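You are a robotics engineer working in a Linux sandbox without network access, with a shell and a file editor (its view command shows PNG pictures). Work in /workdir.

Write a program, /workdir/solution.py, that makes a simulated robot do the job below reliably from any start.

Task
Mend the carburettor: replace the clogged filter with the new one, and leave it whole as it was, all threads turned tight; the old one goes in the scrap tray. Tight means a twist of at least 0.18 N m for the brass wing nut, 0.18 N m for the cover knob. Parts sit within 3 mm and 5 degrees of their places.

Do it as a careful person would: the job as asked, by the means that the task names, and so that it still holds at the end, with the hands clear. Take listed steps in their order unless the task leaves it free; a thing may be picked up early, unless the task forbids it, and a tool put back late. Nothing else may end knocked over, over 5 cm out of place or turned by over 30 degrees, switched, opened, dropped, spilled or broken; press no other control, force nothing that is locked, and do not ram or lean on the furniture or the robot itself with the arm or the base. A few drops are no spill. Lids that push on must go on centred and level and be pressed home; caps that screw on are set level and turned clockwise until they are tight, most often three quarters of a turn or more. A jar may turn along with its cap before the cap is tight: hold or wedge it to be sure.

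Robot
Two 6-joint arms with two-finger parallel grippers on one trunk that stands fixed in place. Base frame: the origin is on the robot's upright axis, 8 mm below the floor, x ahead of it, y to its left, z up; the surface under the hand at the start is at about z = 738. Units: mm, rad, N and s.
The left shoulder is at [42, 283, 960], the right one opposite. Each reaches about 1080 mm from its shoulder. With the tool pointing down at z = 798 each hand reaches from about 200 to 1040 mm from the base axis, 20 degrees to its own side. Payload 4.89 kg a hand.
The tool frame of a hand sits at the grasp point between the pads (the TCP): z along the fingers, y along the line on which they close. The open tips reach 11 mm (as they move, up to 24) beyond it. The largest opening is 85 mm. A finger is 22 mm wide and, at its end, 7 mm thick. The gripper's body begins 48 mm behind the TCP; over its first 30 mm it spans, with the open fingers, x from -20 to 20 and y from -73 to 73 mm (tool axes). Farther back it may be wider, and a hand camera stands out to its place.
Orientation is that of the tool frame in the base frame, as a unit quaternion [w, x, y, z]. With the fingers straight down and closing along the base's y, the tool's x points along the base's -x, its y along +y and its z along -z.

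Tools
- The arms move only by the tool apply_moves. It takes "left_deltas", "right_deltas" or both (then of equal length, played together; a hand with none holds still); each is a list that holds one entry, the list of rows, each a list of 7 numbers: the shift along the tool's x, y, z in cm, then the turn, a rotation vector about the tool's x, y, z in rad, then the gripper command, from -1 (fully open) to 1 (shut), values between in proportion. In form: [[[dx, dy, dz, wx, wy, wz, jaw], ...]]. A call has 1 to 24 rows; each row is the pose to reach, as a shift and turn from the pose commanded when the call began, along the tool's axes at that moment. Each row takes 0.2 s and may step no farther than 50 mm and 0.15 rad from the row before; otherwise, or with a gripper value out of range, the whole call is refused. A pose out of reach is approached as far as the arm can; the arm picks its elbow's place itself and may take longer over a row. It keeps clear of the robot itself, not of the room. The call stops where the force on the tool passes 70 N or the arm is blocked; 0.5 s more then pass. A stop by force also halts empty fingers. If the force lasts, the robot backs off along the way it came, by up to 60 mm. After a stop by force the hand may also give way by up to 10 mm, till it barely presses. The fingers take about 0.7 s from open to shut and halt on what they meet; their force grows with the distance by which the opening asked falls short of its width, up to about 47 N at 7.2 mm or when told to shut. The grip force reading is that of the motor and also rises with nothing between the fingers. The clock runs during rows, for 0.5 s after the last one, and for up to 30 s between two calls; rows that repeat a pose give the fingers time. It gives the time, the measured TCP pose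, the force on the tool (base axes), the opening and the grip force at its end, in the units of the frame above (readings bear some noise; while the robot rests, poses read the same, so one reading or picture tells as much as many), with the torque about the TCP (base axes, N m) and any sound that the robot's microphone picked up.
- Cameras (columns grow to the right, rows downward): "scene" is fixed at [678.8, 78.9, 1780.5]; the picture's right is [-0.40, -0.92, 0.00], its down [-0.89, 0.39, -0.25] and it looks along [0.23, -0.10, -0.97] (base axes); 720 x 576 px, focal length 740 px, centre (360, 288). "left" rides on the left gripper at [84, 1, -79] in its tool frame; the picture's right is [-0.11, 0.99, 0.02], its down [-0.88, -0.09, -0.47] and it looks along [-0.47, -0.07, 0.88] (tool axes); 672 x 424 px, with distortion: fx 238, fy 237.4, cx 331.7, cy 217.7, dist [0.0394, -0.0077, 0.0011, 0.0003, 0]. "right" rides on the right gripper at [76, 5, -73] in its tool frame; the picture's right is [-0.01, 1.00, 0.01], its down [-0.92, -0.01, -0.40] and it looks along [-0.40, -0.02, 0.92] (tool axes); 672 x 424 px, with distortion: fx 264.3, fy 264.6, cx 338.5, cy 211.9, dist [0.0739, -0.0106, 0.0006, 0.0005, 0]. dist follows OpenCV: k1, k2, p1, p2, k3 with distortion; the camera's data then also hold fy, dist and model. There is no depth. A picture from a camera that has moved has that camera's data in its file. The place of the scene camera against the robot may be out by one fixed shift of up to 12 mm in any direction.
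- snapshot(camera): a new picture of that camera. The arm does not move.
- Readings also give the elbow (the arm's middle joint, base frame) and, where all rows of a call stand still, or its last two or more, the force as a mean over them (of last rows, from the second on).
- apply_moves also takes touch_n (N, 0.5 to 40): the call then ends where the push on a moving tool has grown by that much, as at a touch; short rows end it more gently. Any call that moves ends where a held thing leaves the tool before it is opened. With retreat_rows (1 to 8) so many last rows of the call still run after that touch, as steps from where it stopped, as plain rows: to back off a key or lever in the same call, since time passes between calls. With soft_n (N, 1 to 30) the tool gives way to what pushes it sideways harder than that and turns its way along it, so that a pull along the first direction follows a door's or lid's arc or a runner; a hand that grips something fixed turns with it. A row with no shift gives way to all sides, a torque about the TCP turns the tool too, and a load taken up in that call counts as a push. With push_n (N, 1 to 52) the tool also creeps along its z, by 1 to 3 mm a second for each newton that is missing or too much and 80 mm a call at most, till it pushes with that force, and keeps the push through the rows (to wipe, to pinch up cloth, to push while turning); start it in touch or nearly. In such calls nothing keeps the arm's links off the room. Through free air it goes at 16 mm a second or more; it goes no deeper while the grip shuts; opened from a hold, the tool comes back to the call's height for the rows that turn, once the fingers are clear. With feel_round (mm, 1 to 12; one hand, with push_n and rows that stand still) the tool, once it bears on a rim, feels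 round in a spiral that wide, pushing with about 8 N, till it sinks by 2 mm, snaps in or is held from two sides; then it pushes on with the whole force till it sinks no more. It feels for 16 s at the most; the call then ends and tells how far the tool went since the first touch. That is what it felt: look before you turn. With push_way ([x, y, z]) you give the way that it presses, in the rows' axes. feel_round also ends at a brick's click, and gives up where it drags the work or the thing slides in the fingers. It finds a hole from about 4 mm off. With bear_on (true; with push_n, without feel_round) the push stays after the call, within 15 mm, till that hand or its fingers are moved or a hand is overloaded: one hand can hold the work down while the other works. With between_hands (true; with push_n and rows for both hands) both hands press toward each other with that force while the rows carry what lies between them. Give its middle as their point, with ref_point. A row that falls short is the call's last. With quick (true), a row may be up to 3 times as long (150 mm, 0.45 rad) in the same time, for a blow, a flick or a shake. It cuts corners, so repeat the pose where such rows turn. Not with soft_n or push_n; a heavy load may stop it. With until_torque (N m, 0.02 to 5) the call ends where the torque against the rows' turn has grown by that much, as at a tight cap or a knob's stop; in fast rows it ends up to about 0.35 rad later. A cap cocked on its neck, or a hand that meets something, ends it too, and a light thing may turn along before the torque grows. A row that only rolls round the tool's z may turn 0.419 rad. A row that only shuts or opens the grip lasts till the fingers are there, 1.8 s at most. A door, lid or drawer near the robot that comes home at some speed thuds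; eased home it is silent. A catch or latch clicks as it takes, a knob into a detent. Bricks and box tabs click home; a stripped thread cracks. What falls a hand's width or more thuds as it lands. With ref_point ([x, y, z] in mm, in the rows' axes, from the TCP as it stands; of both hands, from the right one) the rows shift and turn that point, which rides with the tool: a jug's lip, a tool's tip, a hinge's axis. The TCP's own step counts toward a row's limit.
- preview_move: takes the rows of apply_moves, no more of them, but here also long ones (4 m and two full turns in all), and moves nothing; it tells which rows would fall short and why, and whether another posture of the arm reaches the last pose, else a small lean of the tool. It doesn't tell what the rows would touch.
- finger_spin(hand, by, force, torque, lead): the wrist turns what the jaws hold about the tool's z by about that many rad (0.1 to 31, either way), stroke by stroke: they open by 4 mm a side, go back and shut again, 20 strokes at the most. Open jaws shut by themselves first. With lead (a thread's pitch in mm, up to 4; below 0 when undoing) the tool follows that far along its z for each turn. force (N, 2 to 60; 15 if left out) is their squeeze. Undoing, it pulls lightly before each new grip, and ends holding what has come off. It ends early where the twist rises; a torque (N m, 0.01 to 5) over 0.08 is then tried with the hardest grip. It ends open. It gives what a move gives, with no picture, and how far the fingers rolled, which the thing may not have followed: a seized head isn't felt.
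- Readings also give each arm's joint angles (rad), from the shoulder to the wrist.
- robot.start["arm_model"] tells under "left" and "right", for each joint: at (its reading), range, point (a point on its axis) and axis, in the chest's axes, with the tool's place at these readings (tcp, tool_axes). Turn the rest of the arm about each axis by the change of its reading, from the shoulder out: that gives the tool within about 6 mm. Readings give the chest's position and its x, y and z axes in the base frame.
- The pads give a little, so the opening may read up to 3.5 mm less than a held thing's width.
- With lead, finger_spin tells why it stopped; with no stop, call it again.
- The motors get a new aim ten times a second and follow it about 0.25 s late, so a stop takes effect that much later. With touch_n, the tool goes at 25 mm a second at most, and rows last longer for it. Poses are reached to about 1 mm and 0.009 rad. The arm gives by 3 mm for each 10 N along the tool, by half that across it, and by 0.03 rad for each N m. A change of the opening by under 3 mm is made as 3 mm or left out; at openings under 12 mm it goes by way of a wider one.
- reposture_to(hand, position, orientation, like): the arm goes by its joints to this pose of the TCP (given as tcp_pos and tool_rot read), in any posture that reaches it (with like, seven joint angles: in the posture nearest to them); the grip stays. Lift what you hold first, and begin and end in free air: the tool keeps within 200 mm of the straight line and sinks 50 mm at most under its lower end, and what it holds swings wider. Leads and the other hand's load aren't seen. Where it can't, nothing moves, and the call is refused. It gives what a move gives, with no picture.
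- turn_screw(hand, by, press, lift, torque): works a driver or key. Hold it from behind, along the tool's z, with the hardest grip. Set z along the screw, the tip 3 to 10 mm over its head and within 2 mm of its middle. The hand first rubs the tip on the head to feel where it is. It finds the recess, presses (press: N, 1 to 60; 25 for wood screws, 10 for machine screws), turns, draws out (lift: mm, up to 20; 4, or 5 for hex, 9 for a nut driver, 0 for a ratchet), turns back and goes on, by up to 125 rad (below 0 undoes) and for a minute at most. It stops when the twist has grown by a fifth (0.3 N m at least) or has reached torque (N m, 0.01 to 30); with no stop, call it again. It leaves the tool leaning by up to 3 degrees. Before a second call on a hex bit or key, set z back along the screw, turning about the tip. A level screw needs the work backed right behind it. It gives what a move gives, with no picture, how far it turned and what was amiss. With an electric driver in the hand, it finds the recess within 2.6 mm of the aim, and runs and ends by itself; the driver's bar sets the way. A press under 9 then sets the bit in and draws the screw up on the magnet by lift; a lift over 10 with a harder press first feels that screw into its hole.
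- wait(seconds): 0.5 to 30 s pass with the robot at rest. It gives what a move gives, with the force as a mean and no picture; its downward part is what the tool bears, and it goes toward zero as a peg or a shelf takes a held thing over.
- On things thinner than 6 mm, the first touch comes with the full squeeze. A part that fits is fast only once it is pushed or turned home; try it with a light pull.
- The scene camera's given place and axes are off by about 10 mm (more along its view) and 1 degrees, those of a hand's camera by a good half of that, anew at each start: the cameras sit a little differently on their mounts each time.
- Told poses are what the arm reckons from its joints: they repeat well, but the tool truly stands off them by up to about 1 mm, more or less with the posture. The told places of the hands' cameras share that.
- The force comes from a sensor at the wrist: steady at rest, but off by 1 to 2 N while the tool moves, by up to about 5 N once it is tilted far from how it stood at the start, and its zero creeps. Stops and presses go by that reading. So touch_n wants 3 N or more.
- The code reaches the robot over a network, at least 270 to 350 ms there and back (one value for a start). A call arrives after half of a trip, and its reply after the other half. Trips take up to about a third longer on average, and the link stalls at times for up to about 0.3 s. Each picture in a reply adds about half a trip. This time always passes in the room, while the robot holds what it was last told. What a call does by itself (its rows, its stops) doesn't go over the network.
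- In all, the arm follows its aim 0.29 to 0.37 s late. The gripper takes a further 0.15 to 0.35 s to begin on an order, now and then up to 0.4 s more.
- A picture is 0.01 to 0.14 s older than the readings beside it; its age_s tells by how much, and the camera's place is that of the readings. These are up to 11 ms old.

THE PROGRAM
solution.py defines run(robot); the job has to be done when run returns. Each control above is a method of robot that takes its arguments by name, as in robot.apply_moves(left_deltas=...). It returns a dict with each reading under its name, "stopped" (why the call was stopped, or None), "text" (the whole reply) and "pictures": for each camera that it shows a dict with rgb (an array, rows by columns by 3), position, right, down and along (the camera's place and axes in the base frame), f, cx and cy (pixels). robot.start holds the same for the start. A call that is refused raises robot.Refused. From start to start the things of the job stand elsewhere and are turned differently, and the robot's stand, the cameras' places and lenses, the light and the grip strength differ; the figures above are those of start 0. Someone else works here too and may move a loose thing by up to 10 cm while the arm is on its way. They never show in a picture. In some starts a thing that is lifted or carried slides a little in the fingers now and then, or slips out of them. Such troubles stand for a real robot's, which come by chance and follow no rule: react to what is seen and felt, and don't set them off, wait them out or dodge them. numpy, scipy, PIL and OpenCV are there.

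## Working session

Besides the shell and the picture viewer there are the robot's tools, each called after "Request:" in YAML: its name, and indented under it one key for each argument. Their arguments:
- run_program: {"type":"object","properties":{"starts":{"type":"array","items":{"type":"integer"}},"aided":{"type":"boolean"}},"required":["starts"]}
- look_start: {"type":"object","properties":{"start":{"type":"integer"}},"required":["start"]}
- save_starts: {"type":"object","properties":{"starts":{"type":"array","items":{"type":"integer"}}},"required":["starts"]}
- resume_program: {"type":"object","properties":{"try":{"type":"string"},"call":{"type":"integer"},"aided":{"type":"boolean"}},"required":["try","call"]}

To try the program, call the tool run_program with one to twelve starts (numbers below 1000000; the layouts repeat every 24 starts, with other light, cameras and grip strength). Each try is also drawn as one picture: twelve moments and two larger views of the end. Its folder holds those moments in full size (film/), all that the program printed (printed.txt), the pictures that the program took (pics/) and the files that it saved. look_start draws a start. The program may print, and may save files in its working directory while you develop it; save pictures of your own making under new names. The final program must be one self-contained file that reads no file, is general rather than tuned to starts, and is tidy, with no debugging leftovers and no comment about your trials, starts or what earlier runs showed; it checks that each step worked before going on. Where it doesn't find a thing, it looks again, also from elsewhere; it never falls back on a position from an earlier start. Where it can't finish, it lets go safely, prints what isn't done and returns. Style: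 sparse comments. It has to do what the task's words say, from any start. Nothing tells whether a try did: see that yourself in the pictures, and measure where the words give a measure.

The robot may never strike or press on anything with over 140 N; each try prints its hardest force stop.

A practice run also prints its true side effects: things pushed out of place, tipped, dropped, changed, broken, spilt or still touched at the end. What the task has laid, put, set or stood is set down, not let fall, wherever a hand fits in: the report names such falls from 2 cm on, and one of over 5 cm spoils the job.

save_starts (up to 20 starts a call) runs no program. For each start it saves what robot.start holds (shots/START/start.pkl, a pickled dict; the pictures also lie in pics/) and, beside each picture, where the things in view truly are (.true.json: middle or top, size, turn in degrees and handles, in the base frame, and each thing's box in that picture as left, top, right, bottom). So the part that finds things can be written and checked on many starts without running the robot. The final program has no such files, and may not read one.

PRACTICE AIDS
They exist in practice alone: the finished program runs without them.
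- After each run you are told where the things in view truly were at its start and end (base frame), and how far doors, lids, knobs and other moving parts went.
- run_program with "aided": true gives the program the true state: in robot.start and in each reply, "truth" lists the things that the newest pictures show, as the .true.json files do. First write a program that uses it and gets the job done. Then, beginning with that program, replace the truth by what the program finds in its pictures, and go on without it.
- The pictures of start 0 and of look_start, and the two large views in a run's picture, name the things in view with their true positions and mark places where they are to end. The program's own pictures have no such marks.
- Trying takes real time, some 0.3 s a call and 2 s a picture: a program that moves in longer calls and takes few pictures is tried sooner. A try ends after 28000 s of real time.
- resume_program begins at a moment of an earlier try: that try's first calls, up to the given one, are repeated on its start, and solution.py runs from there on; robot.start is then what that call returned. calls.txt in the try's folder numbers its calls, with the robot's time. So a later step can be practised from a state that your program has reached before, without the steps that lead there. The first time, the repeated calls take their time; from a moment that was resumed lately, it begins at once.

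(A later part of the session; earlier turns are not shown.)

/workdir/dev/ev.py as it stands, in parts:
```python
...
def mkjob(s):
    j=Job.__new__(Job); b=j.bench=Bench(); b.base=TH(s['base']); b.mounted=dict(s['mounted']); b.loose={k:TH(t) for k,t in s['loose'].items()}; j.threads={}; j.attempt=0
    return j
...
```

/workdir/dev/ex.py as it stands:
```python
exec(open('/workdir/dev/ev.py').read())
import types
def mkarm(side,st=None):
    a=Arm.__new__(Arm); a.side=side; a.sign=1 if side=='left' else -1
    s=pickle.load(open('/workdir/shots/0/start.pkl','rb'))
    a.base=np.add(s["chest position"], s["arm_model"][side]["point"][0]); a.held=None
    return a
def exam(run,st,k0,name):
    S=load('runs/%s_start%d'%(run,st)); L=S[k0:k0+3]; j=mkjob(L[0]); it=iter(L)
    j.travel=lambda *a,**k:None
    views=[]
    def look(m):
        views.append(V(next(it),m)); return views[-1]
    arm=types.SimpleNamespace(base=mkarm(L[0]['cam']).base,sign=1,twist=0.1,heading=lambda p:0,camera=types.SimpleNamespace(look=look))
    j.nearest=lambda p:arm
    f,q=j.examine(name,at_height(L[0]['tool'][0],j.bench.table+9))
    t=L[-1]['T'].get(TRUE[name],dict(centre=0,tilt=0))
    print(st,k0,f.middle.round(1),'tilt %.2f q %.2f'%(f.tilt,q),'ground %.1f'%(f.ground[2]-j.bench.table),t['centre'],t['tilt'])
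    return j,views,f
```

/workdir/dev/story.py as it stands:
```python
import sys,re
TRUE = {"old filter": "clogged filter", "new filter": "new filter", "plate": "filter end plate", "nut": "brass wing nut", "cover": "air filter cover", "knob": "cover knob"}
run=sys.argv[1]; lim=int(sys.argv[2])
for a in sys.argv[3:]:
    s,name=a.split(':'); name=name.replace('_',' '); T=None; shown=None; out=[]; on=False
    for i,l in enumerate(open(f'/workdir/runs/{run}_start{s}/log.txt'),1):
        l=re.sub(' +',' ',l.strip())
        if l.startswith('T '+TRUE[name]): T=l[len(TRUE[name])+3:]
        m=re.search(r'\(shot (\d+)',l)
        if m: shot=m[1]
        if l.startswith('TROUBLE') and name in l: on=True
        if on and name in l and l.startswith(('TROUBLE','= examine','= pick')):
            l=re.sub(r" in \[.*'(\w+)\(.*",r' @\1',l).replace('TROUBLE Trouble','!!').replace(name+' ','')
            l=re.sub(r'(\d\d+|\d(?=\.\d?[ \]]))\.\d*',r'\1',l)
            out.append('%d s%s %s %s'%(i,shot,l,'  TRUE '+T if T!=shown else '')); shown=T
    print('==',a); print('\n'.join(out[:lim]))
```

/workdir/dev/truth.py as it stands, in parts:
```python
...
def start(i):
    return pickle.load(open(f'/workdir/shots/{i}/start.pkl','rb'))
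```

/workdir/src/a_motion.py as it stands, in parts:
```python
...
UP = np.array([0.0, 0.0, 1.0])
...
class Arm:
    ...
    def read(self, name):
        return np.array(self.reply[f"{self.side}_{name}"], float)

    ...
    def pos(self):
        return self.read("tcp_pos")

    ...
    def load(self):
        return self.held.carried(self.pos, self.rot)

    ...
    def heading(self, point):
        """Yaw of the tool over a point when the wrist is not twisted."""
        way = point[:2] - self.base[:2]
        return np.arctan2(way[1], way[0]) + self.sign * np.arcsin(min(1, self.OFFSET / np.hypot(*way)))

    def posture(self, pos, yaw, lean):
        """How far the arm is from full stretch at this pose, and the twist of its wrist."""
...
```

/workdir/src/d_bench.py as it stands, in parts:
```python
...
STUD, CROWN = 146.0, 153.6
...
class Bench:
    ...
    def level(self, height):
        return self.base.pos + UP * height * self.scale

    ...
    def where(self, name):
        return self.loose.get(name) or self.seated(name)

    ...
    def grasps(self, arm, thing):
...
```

View /tmp/a.png

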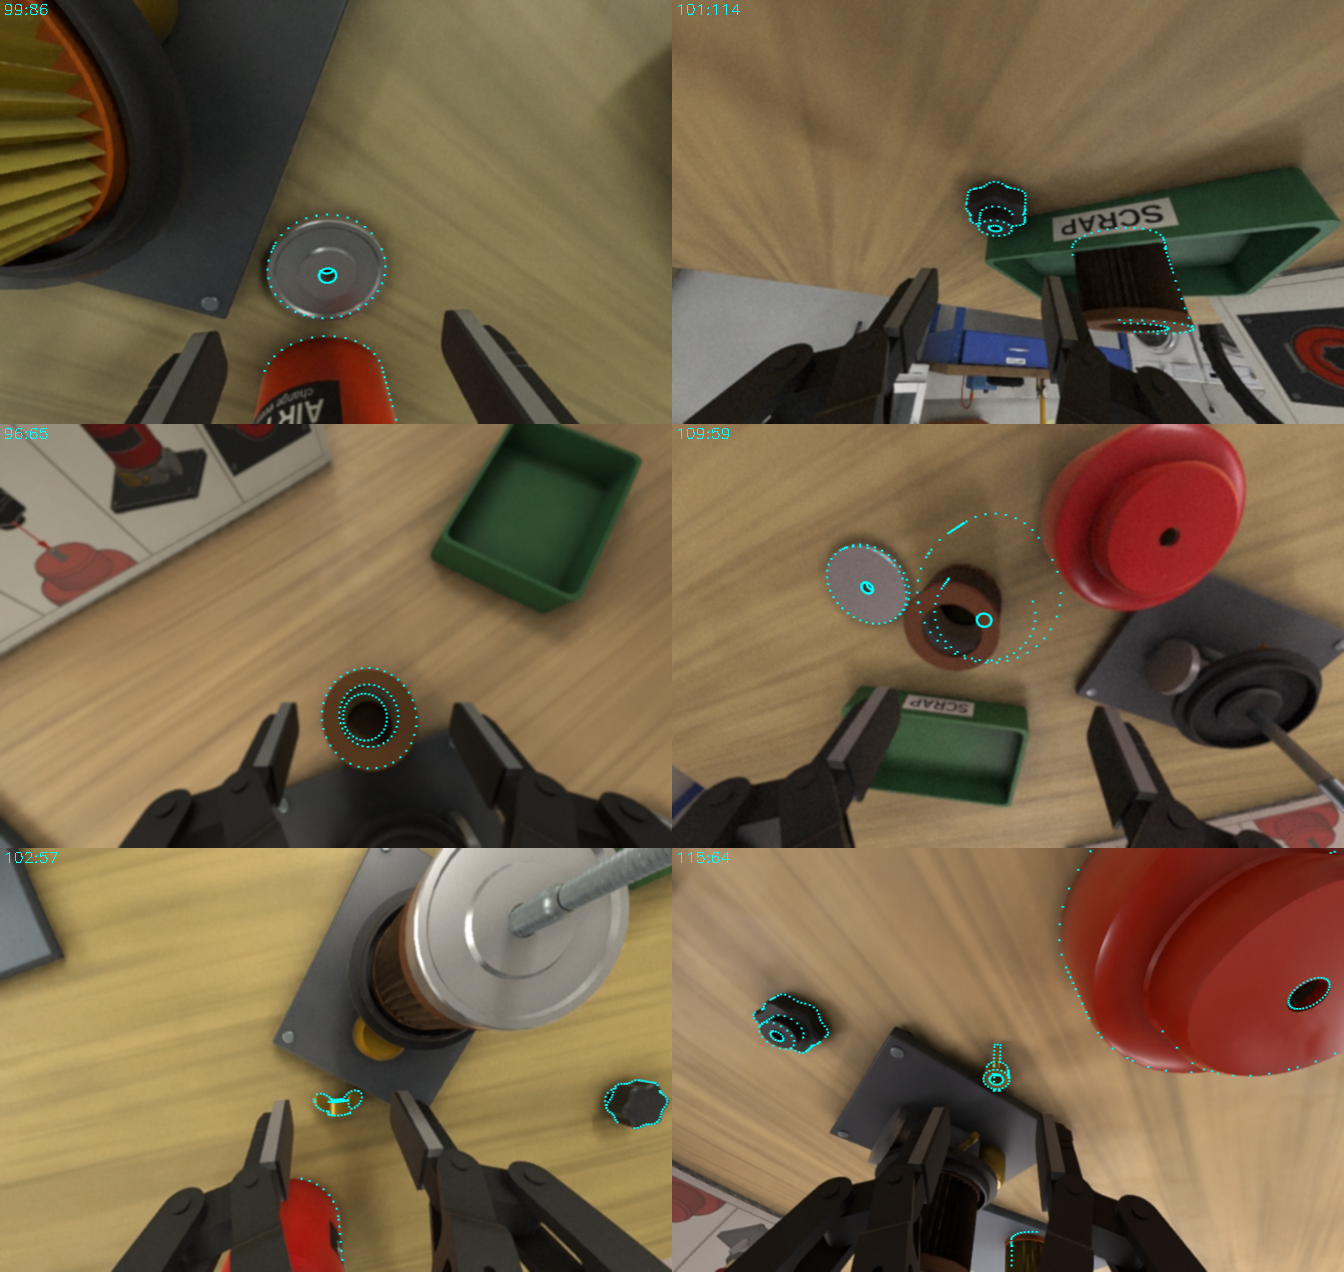

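```bash
cd /workdir && grep -n "T cover knob" runs/028_start100/log.txt | awk -F'[][]' '{split($2,a,","); if(a[1]<800) print}' | head -5 | cut -c1-100; grep -n "DROP\|TROUBLE" runs/028_start100/log.txt | head -8 | cut -c1-100; grep -l "leant" runs/02[678]*/log.txt; grep "leant" runs/028*/log.txt | sed -E 's/ +/ /g' | cut -c1-260; python - <<'E'
import pickle,numpy as np
np.set_printoptions(suppress=True,precision=2,linewidth=200)
s=pickle.load(open('/workdir/shots/0/start.pkl','rb')); m=s['arm_model']['right']
for k in m: print(k,np.array(m[k]).round(2).tolist())
E
ls runs/028_start98/film
```

```text
178:      T cover knob [661, 88, 892] yaw -154 tilt 0 [883, 900]
180:      T cover knob [661, 87, 774] yaw -154 tilt 0 [765, 782]
182:      T cover knob [661, 88, 745] yaw -154 tilt 0 [736, 753]
185:      T cover knob [668, 94, 745] yaw -154 tilt 7 [735, 756]
187:      T cover knob [669, 96, 745] yaw -154 tilt 0 [736, 753]
315:DROP nut 0.6170120031744352 0.30141628240589646
320:TROUBLE Trouble the nut slipped out of the fingers in ['take_off(nut)', 'park(left)']
574:DROP new filter 0.6238627731874308 0.6097940860851546
579:TROUBLE Trouble the new filter slipped out of the fingers in ['put_back(new filter)', 'put_on(ne
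691:DROP plate 0.8167876690317769 0.6765587663836726
697:TROUBLE Trouble the plate slipped out of the fingers in ['put_back(plate)', 'put_on(plate)']
795:TROUBLE Trouble the plate is not where it was in ['put_back(plate)', 'put_on(plate)', 'fetch(pla
854:TROUBLE Trouble the plate has moved in ['put_back(plate)', 'put_on(plate)', 'fetch(plate [826.61
runs/026_start55/log.txt
runs/028_start98/log.txt
runs/028_start98/log.txt: #411 t834 r n15 [-43.7 0. 22.24 -0. 0. 0. 0.36] {'touch_n': 3.5} p [669.4, 23.8, 774.1] q6 -2.836 F [0.6, 1.9, 1.6] M [-0.11, 0.32, -0.24] g 32.9 57.3 ['the right forearm leant on something, up to 77 N', 'hardest press of base, trunk 
runs/028_start98/log.txt: #415 t843 r n15 [-44.38 0. 22.59 0. 0. 0. 0.36] {'touch_n': 3.5} p [721.3, -189.7, 781.0] q6 -2.826 F [2.0, 1.6, 2.7] M [0.0, 0.57, -0.26] g 32.9 57.3 ['the right forearm leant on something, up to 78 N', 'hardest press of base, trunk 
runs/028_start98/log.txt: #421 t859 r n15 [-44.08 0. 22.43 0. 0. 0. 0.36] {'touch_n': 3.5} p [821.4, -140.3, 782.9] q6 2.831 F [-1.2, 1.6, 1.3] M [-0.22, 0.06, -0.24] g 32.9 57.2 ['the right forearm leant on something, up to 77 N', 'hardest press of base, trun
at [0.12, 0.25, 0.0, 1.58, 1.83, 1.57, 0.12]
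range [[-2.97, 2.97], [-1.66, 1.95], [0.0, 0.0], [0.03, 2.86], [-1.15, 4.76], [-2.97, 2.97], [-3.05, 3.05]]
point [[60.0, -420.0, 0.0], [43.5, -283.0, 0.0], [43.5, -283.0, 0.0], [163.9, -400.5, 411.7], [540.0, -355.2, 311.0], [524.8, -229.1, 311.0], [624.3, -217.1, 211.2]]
axis [[0.0, 0.0, 1.0], [-0.12, 0.99, 0.0], [0.0, 0.0, 0.0], [-0.12, 0.99, 0.0], [0.12, -0.99, 0.0], [-0.99, -0.12, -0.0], [0.0, 0.0, -1.0]]
00_0s.png
01_47s.png
02_96s.png
03_135s.png
04_218s.png
05_338s.png
06_531s.png
07_665s.png
08_823s.png
09_963s.png
10_1185s.png
11_1356s.pngTraceback (most recent call last):
  File "<stdin>", line 4, in <module>
numpy._core._exceptions._UFuncOutputCastingError: Cannot cast ufunc 'multiply' output from dtype('float64') to dtype('bool') with casting rule 'same_kind'
```

View /workdir/runs/028_start98/film.png

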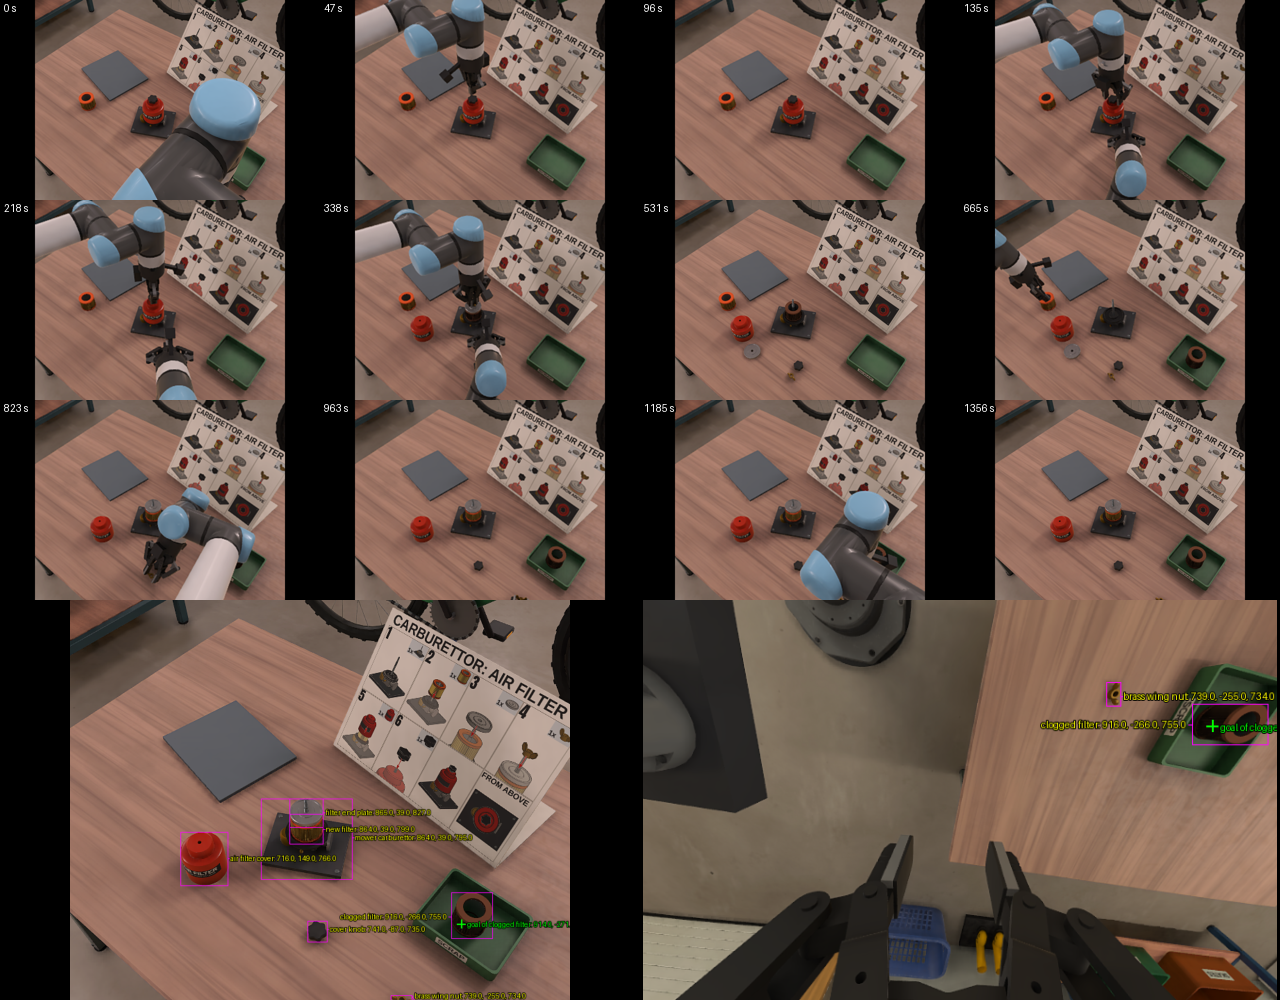

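```bash
cd /workdir && grep -B3 -A2 "leant" runs/026_start55/log.txt | sed -E 's/ +/ /g' | cut -c1-300 | head -14; grep "^      T " runs/026_start55/log.txt | awk '{k=$2$3; if(!(k in s)){s[k]=1; print}}' | head; echo; sed -n '179,192p' runs/028_start100/log.txt | sed -E 's/ +/ /g' | cut -c1-220; grep -n "T cover knob" runs/028_start100/log.txt | sed -n '/^187/,$p' | head -6; grep -l leant runs/*/log.txt
```

```text
= match((v92) <plate [707.4 -63.7 734.8] tilt 3.13 yaw -3.10>) (<plate [707.3 -63.9 734.6] tilt 3.13 yaw -3.13> 0.88)
= locate(right plate) <plate [707.3 -63.9 734.6] tilt 3.13 yaw -3.13>
 #438 t826 r n4 [ 0.13 -3.97 0.74 -0.4 0. 0.2 -0.82] p [699.9, -67.8, 789.0] q6 2.817 F [-0.7, -1.1, -2.9] M [0.27, -0.35, 0.04] g 77.1 0.1 
 #439 t829 r n1 [-33.87 0. 17.24 0. 0. 0. -0.82] {'touch_n': 6} p [695.9, -68.4, 773.2] q6 2.817 F [-0.9, -1.6, -3.2] M [0.32, -0.39, 0.07] g 77.1 0.1 ['the right forearm leant on something, up to 74 N', 'hardest press of base, trunk or arm so far: 73 N', 'stops so far: 1', 'stopped in row 1 (right 
TROUBLE Trouble the fingers did not get round the plate in ['put_back(plate)', 'put_on(plate)', 'pick(plate)', 'approach(right plate None)']
> free_hands()
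--
 #463 t872 r n11 [ 0. 0. 0. 0. 0. -4.06 -0.82] p [708.6, -73.3, 905.5] q6 -2.278 F [0.4, 0.4, 0.1] M [-0.04, 0.05, -0.01] g 77.1 0.0 ['hardest press of base, trunk or arm so far: 73 N', 'stops so far: 1']
 #464 t875 r n10 [-13.53 -3.27 0. 0.24 1.08 -0.39 -0.82] p [698.9, -63.3, 906.1] q6 -2.831 F [-0.5, -0.1, -1.2] M [-0.07, -0.28, 0.02] g 77.1 0.0 ['hardest press of base, trunk or arm so far: 73 N', 'stops so far: 1']
 #465 t876 r n3 [-106.56 0. 54.24 0. 0. 0. -0.82] p [698.5, -63.0, 785.5] q6 -2.831 F [-0.7, 0.2, -1.1] M [-0.09, -0.27, -0.01] g 77.1 0.0 ['hardest press of base, trunk or arm so far: 73 N', 'stops so far: 1']
 #466 t879 r n1 [-33.87 0. 17.24 0. 0. 0. -0.82] {'touch_n': 6} p [695.3, -63.3, 778.9] q6 -2.829 F [-0.8, 0.0, -1.9] M [-0.08, -0.39, 0.0] g 77.1 0.0 ['the right forearm leant on something, up to 72 N', 'hardest press of base, trunk or arm so far: 73 N', 'stops so far: 2', 'stopped in row 1 (right 
TROUBLE Trouble the fingers did not get round the plate in ['put_back(plate)', 'put_on(plate)', 'pick(plate)', 'approach(right plate None)']
> free_hands()
--
      T mower carburettor [832, 184, 798] yaw -64 tilt 0 [726, 870]
      T new filter [746, 349, 752] yaw 46 tilt 0 [726, 777]
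      T air filter cover [832, 184, 818] yaw -64 tilt 0 [777, 859]
      T cover knob [832, 184, 869] yaw -162 tilt 0 [860, 878]
      T scrap tray [887, -90, 741] yaw -72 tilt 0 [726, 755]
      T air cleaner board [925, 494, 731] yaw -134 tilt 0 [726, 735]
      T filter end plate [832, 184, 832] yaw -64 tilt 0 [828, 836]
      T clogged filter [832, 184, 803] yaw -64 tilt 0 [777, 828]
      T brass wing nut [832, 184, 844] yaw -64 tilt 0 [836, 853]

 #112 t231 l n3 [ 0. 0. 117.8 0. 0. 0. 0.42] p [660.9, 87.4, 792.0] q6 2.698 F [0.5, 0.5, 0.4] M [-0.08, 0.09, 0.0] g 29.6 21.9 
 T cover knob [661, 87, 774] yaw -154 tilt 0 [765, 782]
 #113 t234 l n12 [ 0. 0. 38.83 0. 0. 0. 0.42] {'touch_n': 3.5} p [661.1, 87.5, 762.8] q6 2.698 F [0.8, 0.0, 0.6] M [-0.01, 0.1, 0.01] g 29.6 22.5 ["stopped in row 11 (left hand): the force on the tool changed by as much 
 T cover knob [661, 88, 745] yaw -154 tilt 0 [736, 753]
= lower(left 735.77) -0.37
 #114 t236 l n1 [ 0. 0. 0. 0. 0. 0. -0.13] p [661.1, 87.5, 762.8] q6 2.698 F [0.54, 0.38, 0.65] M [-0.05, 0.06, 0.0] g 48.5 0.1 
 T cover knob [668, 94, 745] yaw -154 tilt 7 [735, 756]
 #115 t237 l n1 [ 0. 0. -40. 0. 0. 0. -0.13] p [660.9, 87.9, 802.5] q6 2.698 F [0.5, 0.4, 0.0] M [-0.05, 0.08, 0.0] g 48.5 0.0 
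 T cover knob [669, 96, 745] yaw -154 tilt 0 [736, 753]
 #116 snap left park(left) locate(left knob) (shot 30)
= match((v30) <knob [661.3 87.3 735.8] tilt 0.00 yaw -0.60>) (<knob [668.4 94.9 735.9] tilt 0.00 yaw 0.46> 0.95)
= locate(left knob) <knob [668.4 94.9 735.9] tilt 0.00 yaw 0.46>
> take_off(cover)
>> pick(cover)
187:      T cover knob [669, 96, 745] yaw -154 tilt 0 [736, 753]
696:      T cover knob [92, 64, 203] yaw -111 tilt 74 [180, 225]
702:      T cover knob [47, 117, 148] yaw -139 tilt 180 [140, 157]
706:      T cover knob [48, 117, 148] yaw -139 tilt 180 [140, 157]
708:      T cover knob [47, 117, 148] yaw -139 tilt 180 [140, 157]
710:      T cover knob [48, 117, 148] yaw -139 tilt 180 [140, 157]
runs/026_start55/log.txt
runs/028_start98/log.txt
```

```bash
cd /workdir && cat > /tmp/k.py <<'E'
exec(open('/workdir/dev/ex.py').read())
S=load('runs/028_start98'); j=mkjob(S[112]); b=j.bench; f=b.where('nut'); goal=b.level(STUD)
for a in (mkarm('left'),mkarm('right')):
    for g in b.grasps(a,f):
        if g.lean==0: print(a.side,g.pos,np.round(a.posture(g.pos,g.yaw,0),2),np.round(a.posture(goal+UP*(g.pos[2]-b.table),a.heading(goal),0),2))
E
python /tmp/k.py; grep "= parking" runs/028_start98/log.txt | head -12
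```

```text
left [ 737.87 -254.96  754.22] [-31.01   2.63] [17.62  0.  ]
left [ 737.87 -254.96  754.22] [-31.01  -0.51] [17.62  0.  ]
right [ 737.87 -254.96  754.22] [231.21   1.94] [-17.28   0.  ]
right [ 737.87 -254.96  754.22] [231.21  -1.2 ] [-17.28   0.  ]
= parking((left right)) [741.   -87.   726.89]
= parking((left right)) [717.   150.   726.89]
= parking((left right)) [693.    27.   726.89]
= parking((left right)) [693.    21.   726.89]
= parking((left right)) [693.    24.   726.89]
= parking((left right)) [ 741.   -195.    726.89]
= parking((left right)) [ 834.   -129.    726.89]
= parking((left right)) [ 738.   -255.    726.89]
= parking((left right)) [ 738.   -255.    726.89]
= parking((left right)) [ 738.   -255.    726.89]
= parking((left right)) [ 738.   -255.    726.89]
= parking((left right)) [ 738.   -255.    726.89]
```

```bash
cd /workdir && python dev/story.py 028 16 100:plate 107:nut; python dev/story.py 028 5 101:cover 107:cover 101:plate; grep -B3 "left the tool" runs/028_start107/log.txt | sed -E 's/ +/ /g; s/ in \[.*//' | cut -c1-200 | head -12;  grep -B3 "get round" runs/028_start96/log.txt | sed -E 's/ +/ /g; s/ in \[.*//' | cut -c1-200 | head -3
```

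```text
== 100:plate
697 s71 !! the slipped out of the fingers @put_on   TRUE [659, 132, 740] yaw -38 tilt 180 [736, 744]
735 s74 = examine([702 104 905]) (<[659 131 743] tilt 3.08 yaw -1.31> 0.82) 
765 s77 = examine([659 131 739 ]) (<[659 131 743] tilt 3.13 yaw 0.52> 0.84) 
795 s79 !! the is not where it was @locate 
831 s82 = examine([659 132 740]) (<[659 131 743] tilt 3.13 yaw 1.83> 0.82) 
854 s84 !! the has moved @approach 
884 s87 = examine([654 123 738]) (<[659 131 744] tilt 3.13 yaw -1.83> 0.80) 
906 s89 !! the is not where it was @locate 
936 s92 = examine([659 131 739]) (<[659 131 744 ] tilt 3.13 yaw 1.57> 0.82) 
959 s94 !! the has moved @approach 
995 s97 = examine([653 123 739 ]) (<[659 131 743] tilt 3.11 yaw 0.00> 0.82) 
1019 s99 !! the is not where it was @locate 
1057 s102 = examine([659 132 739]) (<[659 131 744] tilt 3.12 yaw 1.83> 0.83) 
1083 s104 = pick(plate) left   TRUE [660, 132, 740] yaw -38 tilt 180 [736, 744]
1145 s107 = examine([704 195 762]) (<[691 179 736] tilt 0.04 yaw -0.00> 0.83)   TRUE [692, 180, 740] yaw -22 tilt 0 [736, 744]
1167 s109 = pick([826 27 868]) left 
== 107:nut
317 s38 !! the slipped out of the fingers @park   TRUE [784, 232, 734] yaw 66 tilt 96 [722, 747]
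429 s41 = examine([769 169 900]) (<[776 234 736] tilt 1.70 yaw 1.18> 0.70) 
517 s44 = examine([780 232 736]) (<[776 234 735] tilt 1.64 yaw 1.16> 0.67) 
768 s69 !! the fingers did not close on the @pick   TRUE [783, 230, 735] yaw 64 tilt 94 [722, 748]
863 s72 = examine([780 233 735]) (<[775 232 735] tilt 1.65 yaw 1.10> 0.70)   TRUE [783, 230, 734] yaw 63 tilt 96 [722, 747]
885 s74 !! the left hand was stopped in row 1 (left hand): the held thing left the tool; the commanded pose is now the measured one @pick   TRUE [779, 226, 734] yaw 54 tilt 98 [722, 747]
980 s77 = examine([778 231 735]) (<[771 229 734] tilt 1.66 yaw 1.01> 0.63)   TRUE [778, 226, 734] yaw 55 tilt 96 [722, 747]
1002 s79 !! the left hand was stopped in row 1 (left hand): the held thing left the tool; the commanded pose is now the measured one @pick   TRUE [775, 224, 735] yaw 51 tilt 97 [722, 747]
1097 s82 = examine([772 228 734 ]) (<[768 228 735] tilt 1.68 yaw 0.92> 0.62)   TRUE [775, 224, 734] yaw 51 tilt 96 [722, 747]
1119 s84 !! the fingers did not close on the @pick   TRUE [774, 223, 735] yaw 49 tilt 94 [722, 748]
1212 s87 = examine([771 226 734]) (<[768 227 735] tilt 1.69 yaw 0.83> 0.61)   TRUE [774, 223, 734] yaw 48 tilt 96 [722, 747]
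1232 s89 = pick(nut) left 
1336 s92 = examine([672 237 736]) (<[667 240 731] tilt 0.56 yaw -1.89> 0.55)   TRUE [664, 242, 736] yaw 67 tilt 0 [728, 743]
1348 s94 !! the is not where it was @locate 
1439 s97 = examine([665 242 735]) (<[662 238 730] tilt 0.53 yaw 1.23> 0.54) 
1461 s99 = pick(nut) left   TRUE [665, 241, 736] yaw 67 tilt 0 [728, 743]
== 101:cover
1043 s102 !! the is not where it was @locate   TRUE [620, 16, 769] yaw -104 tilt 0 [725, 812]
1082 s105 = examine([665 90 768]) (<[620 16 726] tilt 0.00 yaw -0.00> 0.80) 
1109 s108 = examine([620 16 769]) (<[620 16 726] tilt 0.00 yaw -0.00> 0.69) 
1129 s110 = pick([836 135 877]) left   TRUE [620, 17, 769] yaw -104 tilt 0 [725, 812]
== 107:cover
1643 s112 !! the is not where it was @locate   TRUE [620, 197, 766] yaw -64 tilt 0 [728, 805]
1682 s115 = examine([645 113 765]) (<[620 196 729 ] tilt 0.00 yaw -0.00> 0.82) 
1709 s118 = examine([620 195 767]) (<[620 196 728] tilt 0.00 yaw -0.00> 0.64) 
1728 s120 = pick([836 99 862]) left 
== 101:plate
697 s71 !! the slipped out of the fingers @put_on   TRUE [751, 68, 738] yaw -109 tilt 16 [723, 753]
723 s74 = examine([791 85 912]) (<[752 67 734] tilt 0.28 yaw -2.88> 0.85) 
739 s77 = examine([751 67 738]) (<[752 67 734] tilt 0.27 yaw 2.88> 0.89) 
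760 s79 = pick(plate) right 
794 s82 !! the is not where it was @locate   TRUE [674, -40, 730] yaw -114 tilt 0 [725, 734]
= match((v74) <nut [775.3 233.4 735.5] tilt 1.65 yaw 1.13>) (<nut [775.1 233.4 735.5] tilt 1.66 yaw 1.08> 0.74)
= locate(left nut) <nut [775.1 233.4 735.5] tilt 1.66 yaw 1.08>
= approach(left nut None) <nut [775.1 233.4 735.5] tilt 1.66 yaw 1.08>
 #341 t741 l n1 [0. 0. 0. 0. 0. 0. 0.37] p [792.1, 226.4, 756.0] q6 2.862 F [1.91, -1.71, 1.38] M [0.2, 0.17, -0.07] g 26.8 0.1 ['stopped in row 1 (left hand): the held thing left the tool; the comman
 T brass wing nut [779, 226, 734] yaw 54 tilt 98 [722, 747]
TROUBLE Trouble the left hand was stopped in row 1 (left hand): the held thing left the tool; the commanded pose is now the measured one
--
= match((v79) <nut [770.3 230.2 734.5] tilt 1.66 yaw 1.11>) (<nut [769.3 230.6 734.8] tilt 1.65 yaw 1.02> 0.56)
= locate(left nut) <nut [769.3 230.6 734.8] tilt 1.65 yaw 1.02>
= approach(left nut None) <nut [769.3 230.6 734.8] tilt 1.65 yaw 1.02>
 #368 t813 l n1 [0. 0. 0. 0. 0. 0. 0.37] p [787.2, 222.1, 755.8] q6 2.85 F [1.64, -1.84, 2.68] M [0.29, 0.09, -0.1] g 26.4 0.1 ['stopped in row 1 (left hand): the held thing left the tool; the command
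 T brass wing nut [775, 224, 735] yaw 51 tilt 97 [722, 747]
= match((v65) <old filter [943. -10.4 741.8] tilt 0.10 yaw 0.00>) (<old filter [941.7 -10.8 742.4] tilt 0.10 yaw 0.00> 0.43)
= locate(right old filter) <old filter [941.7 -10.8 742.4] tilt 0.10 yaw 0.00>
 #304 t632 r n1 [-23.4 0.5 29.22 0. -0. -0. -0.84] {'touch_n': 6} p [940.4, -9.6, 819.4] q6 -2.218 F [1.1, -1.3, 2.5] M [0.29, 0.2, 0.03] g 79.2 0.1 ["stopped in row 1 (right hand): the force on the t
```

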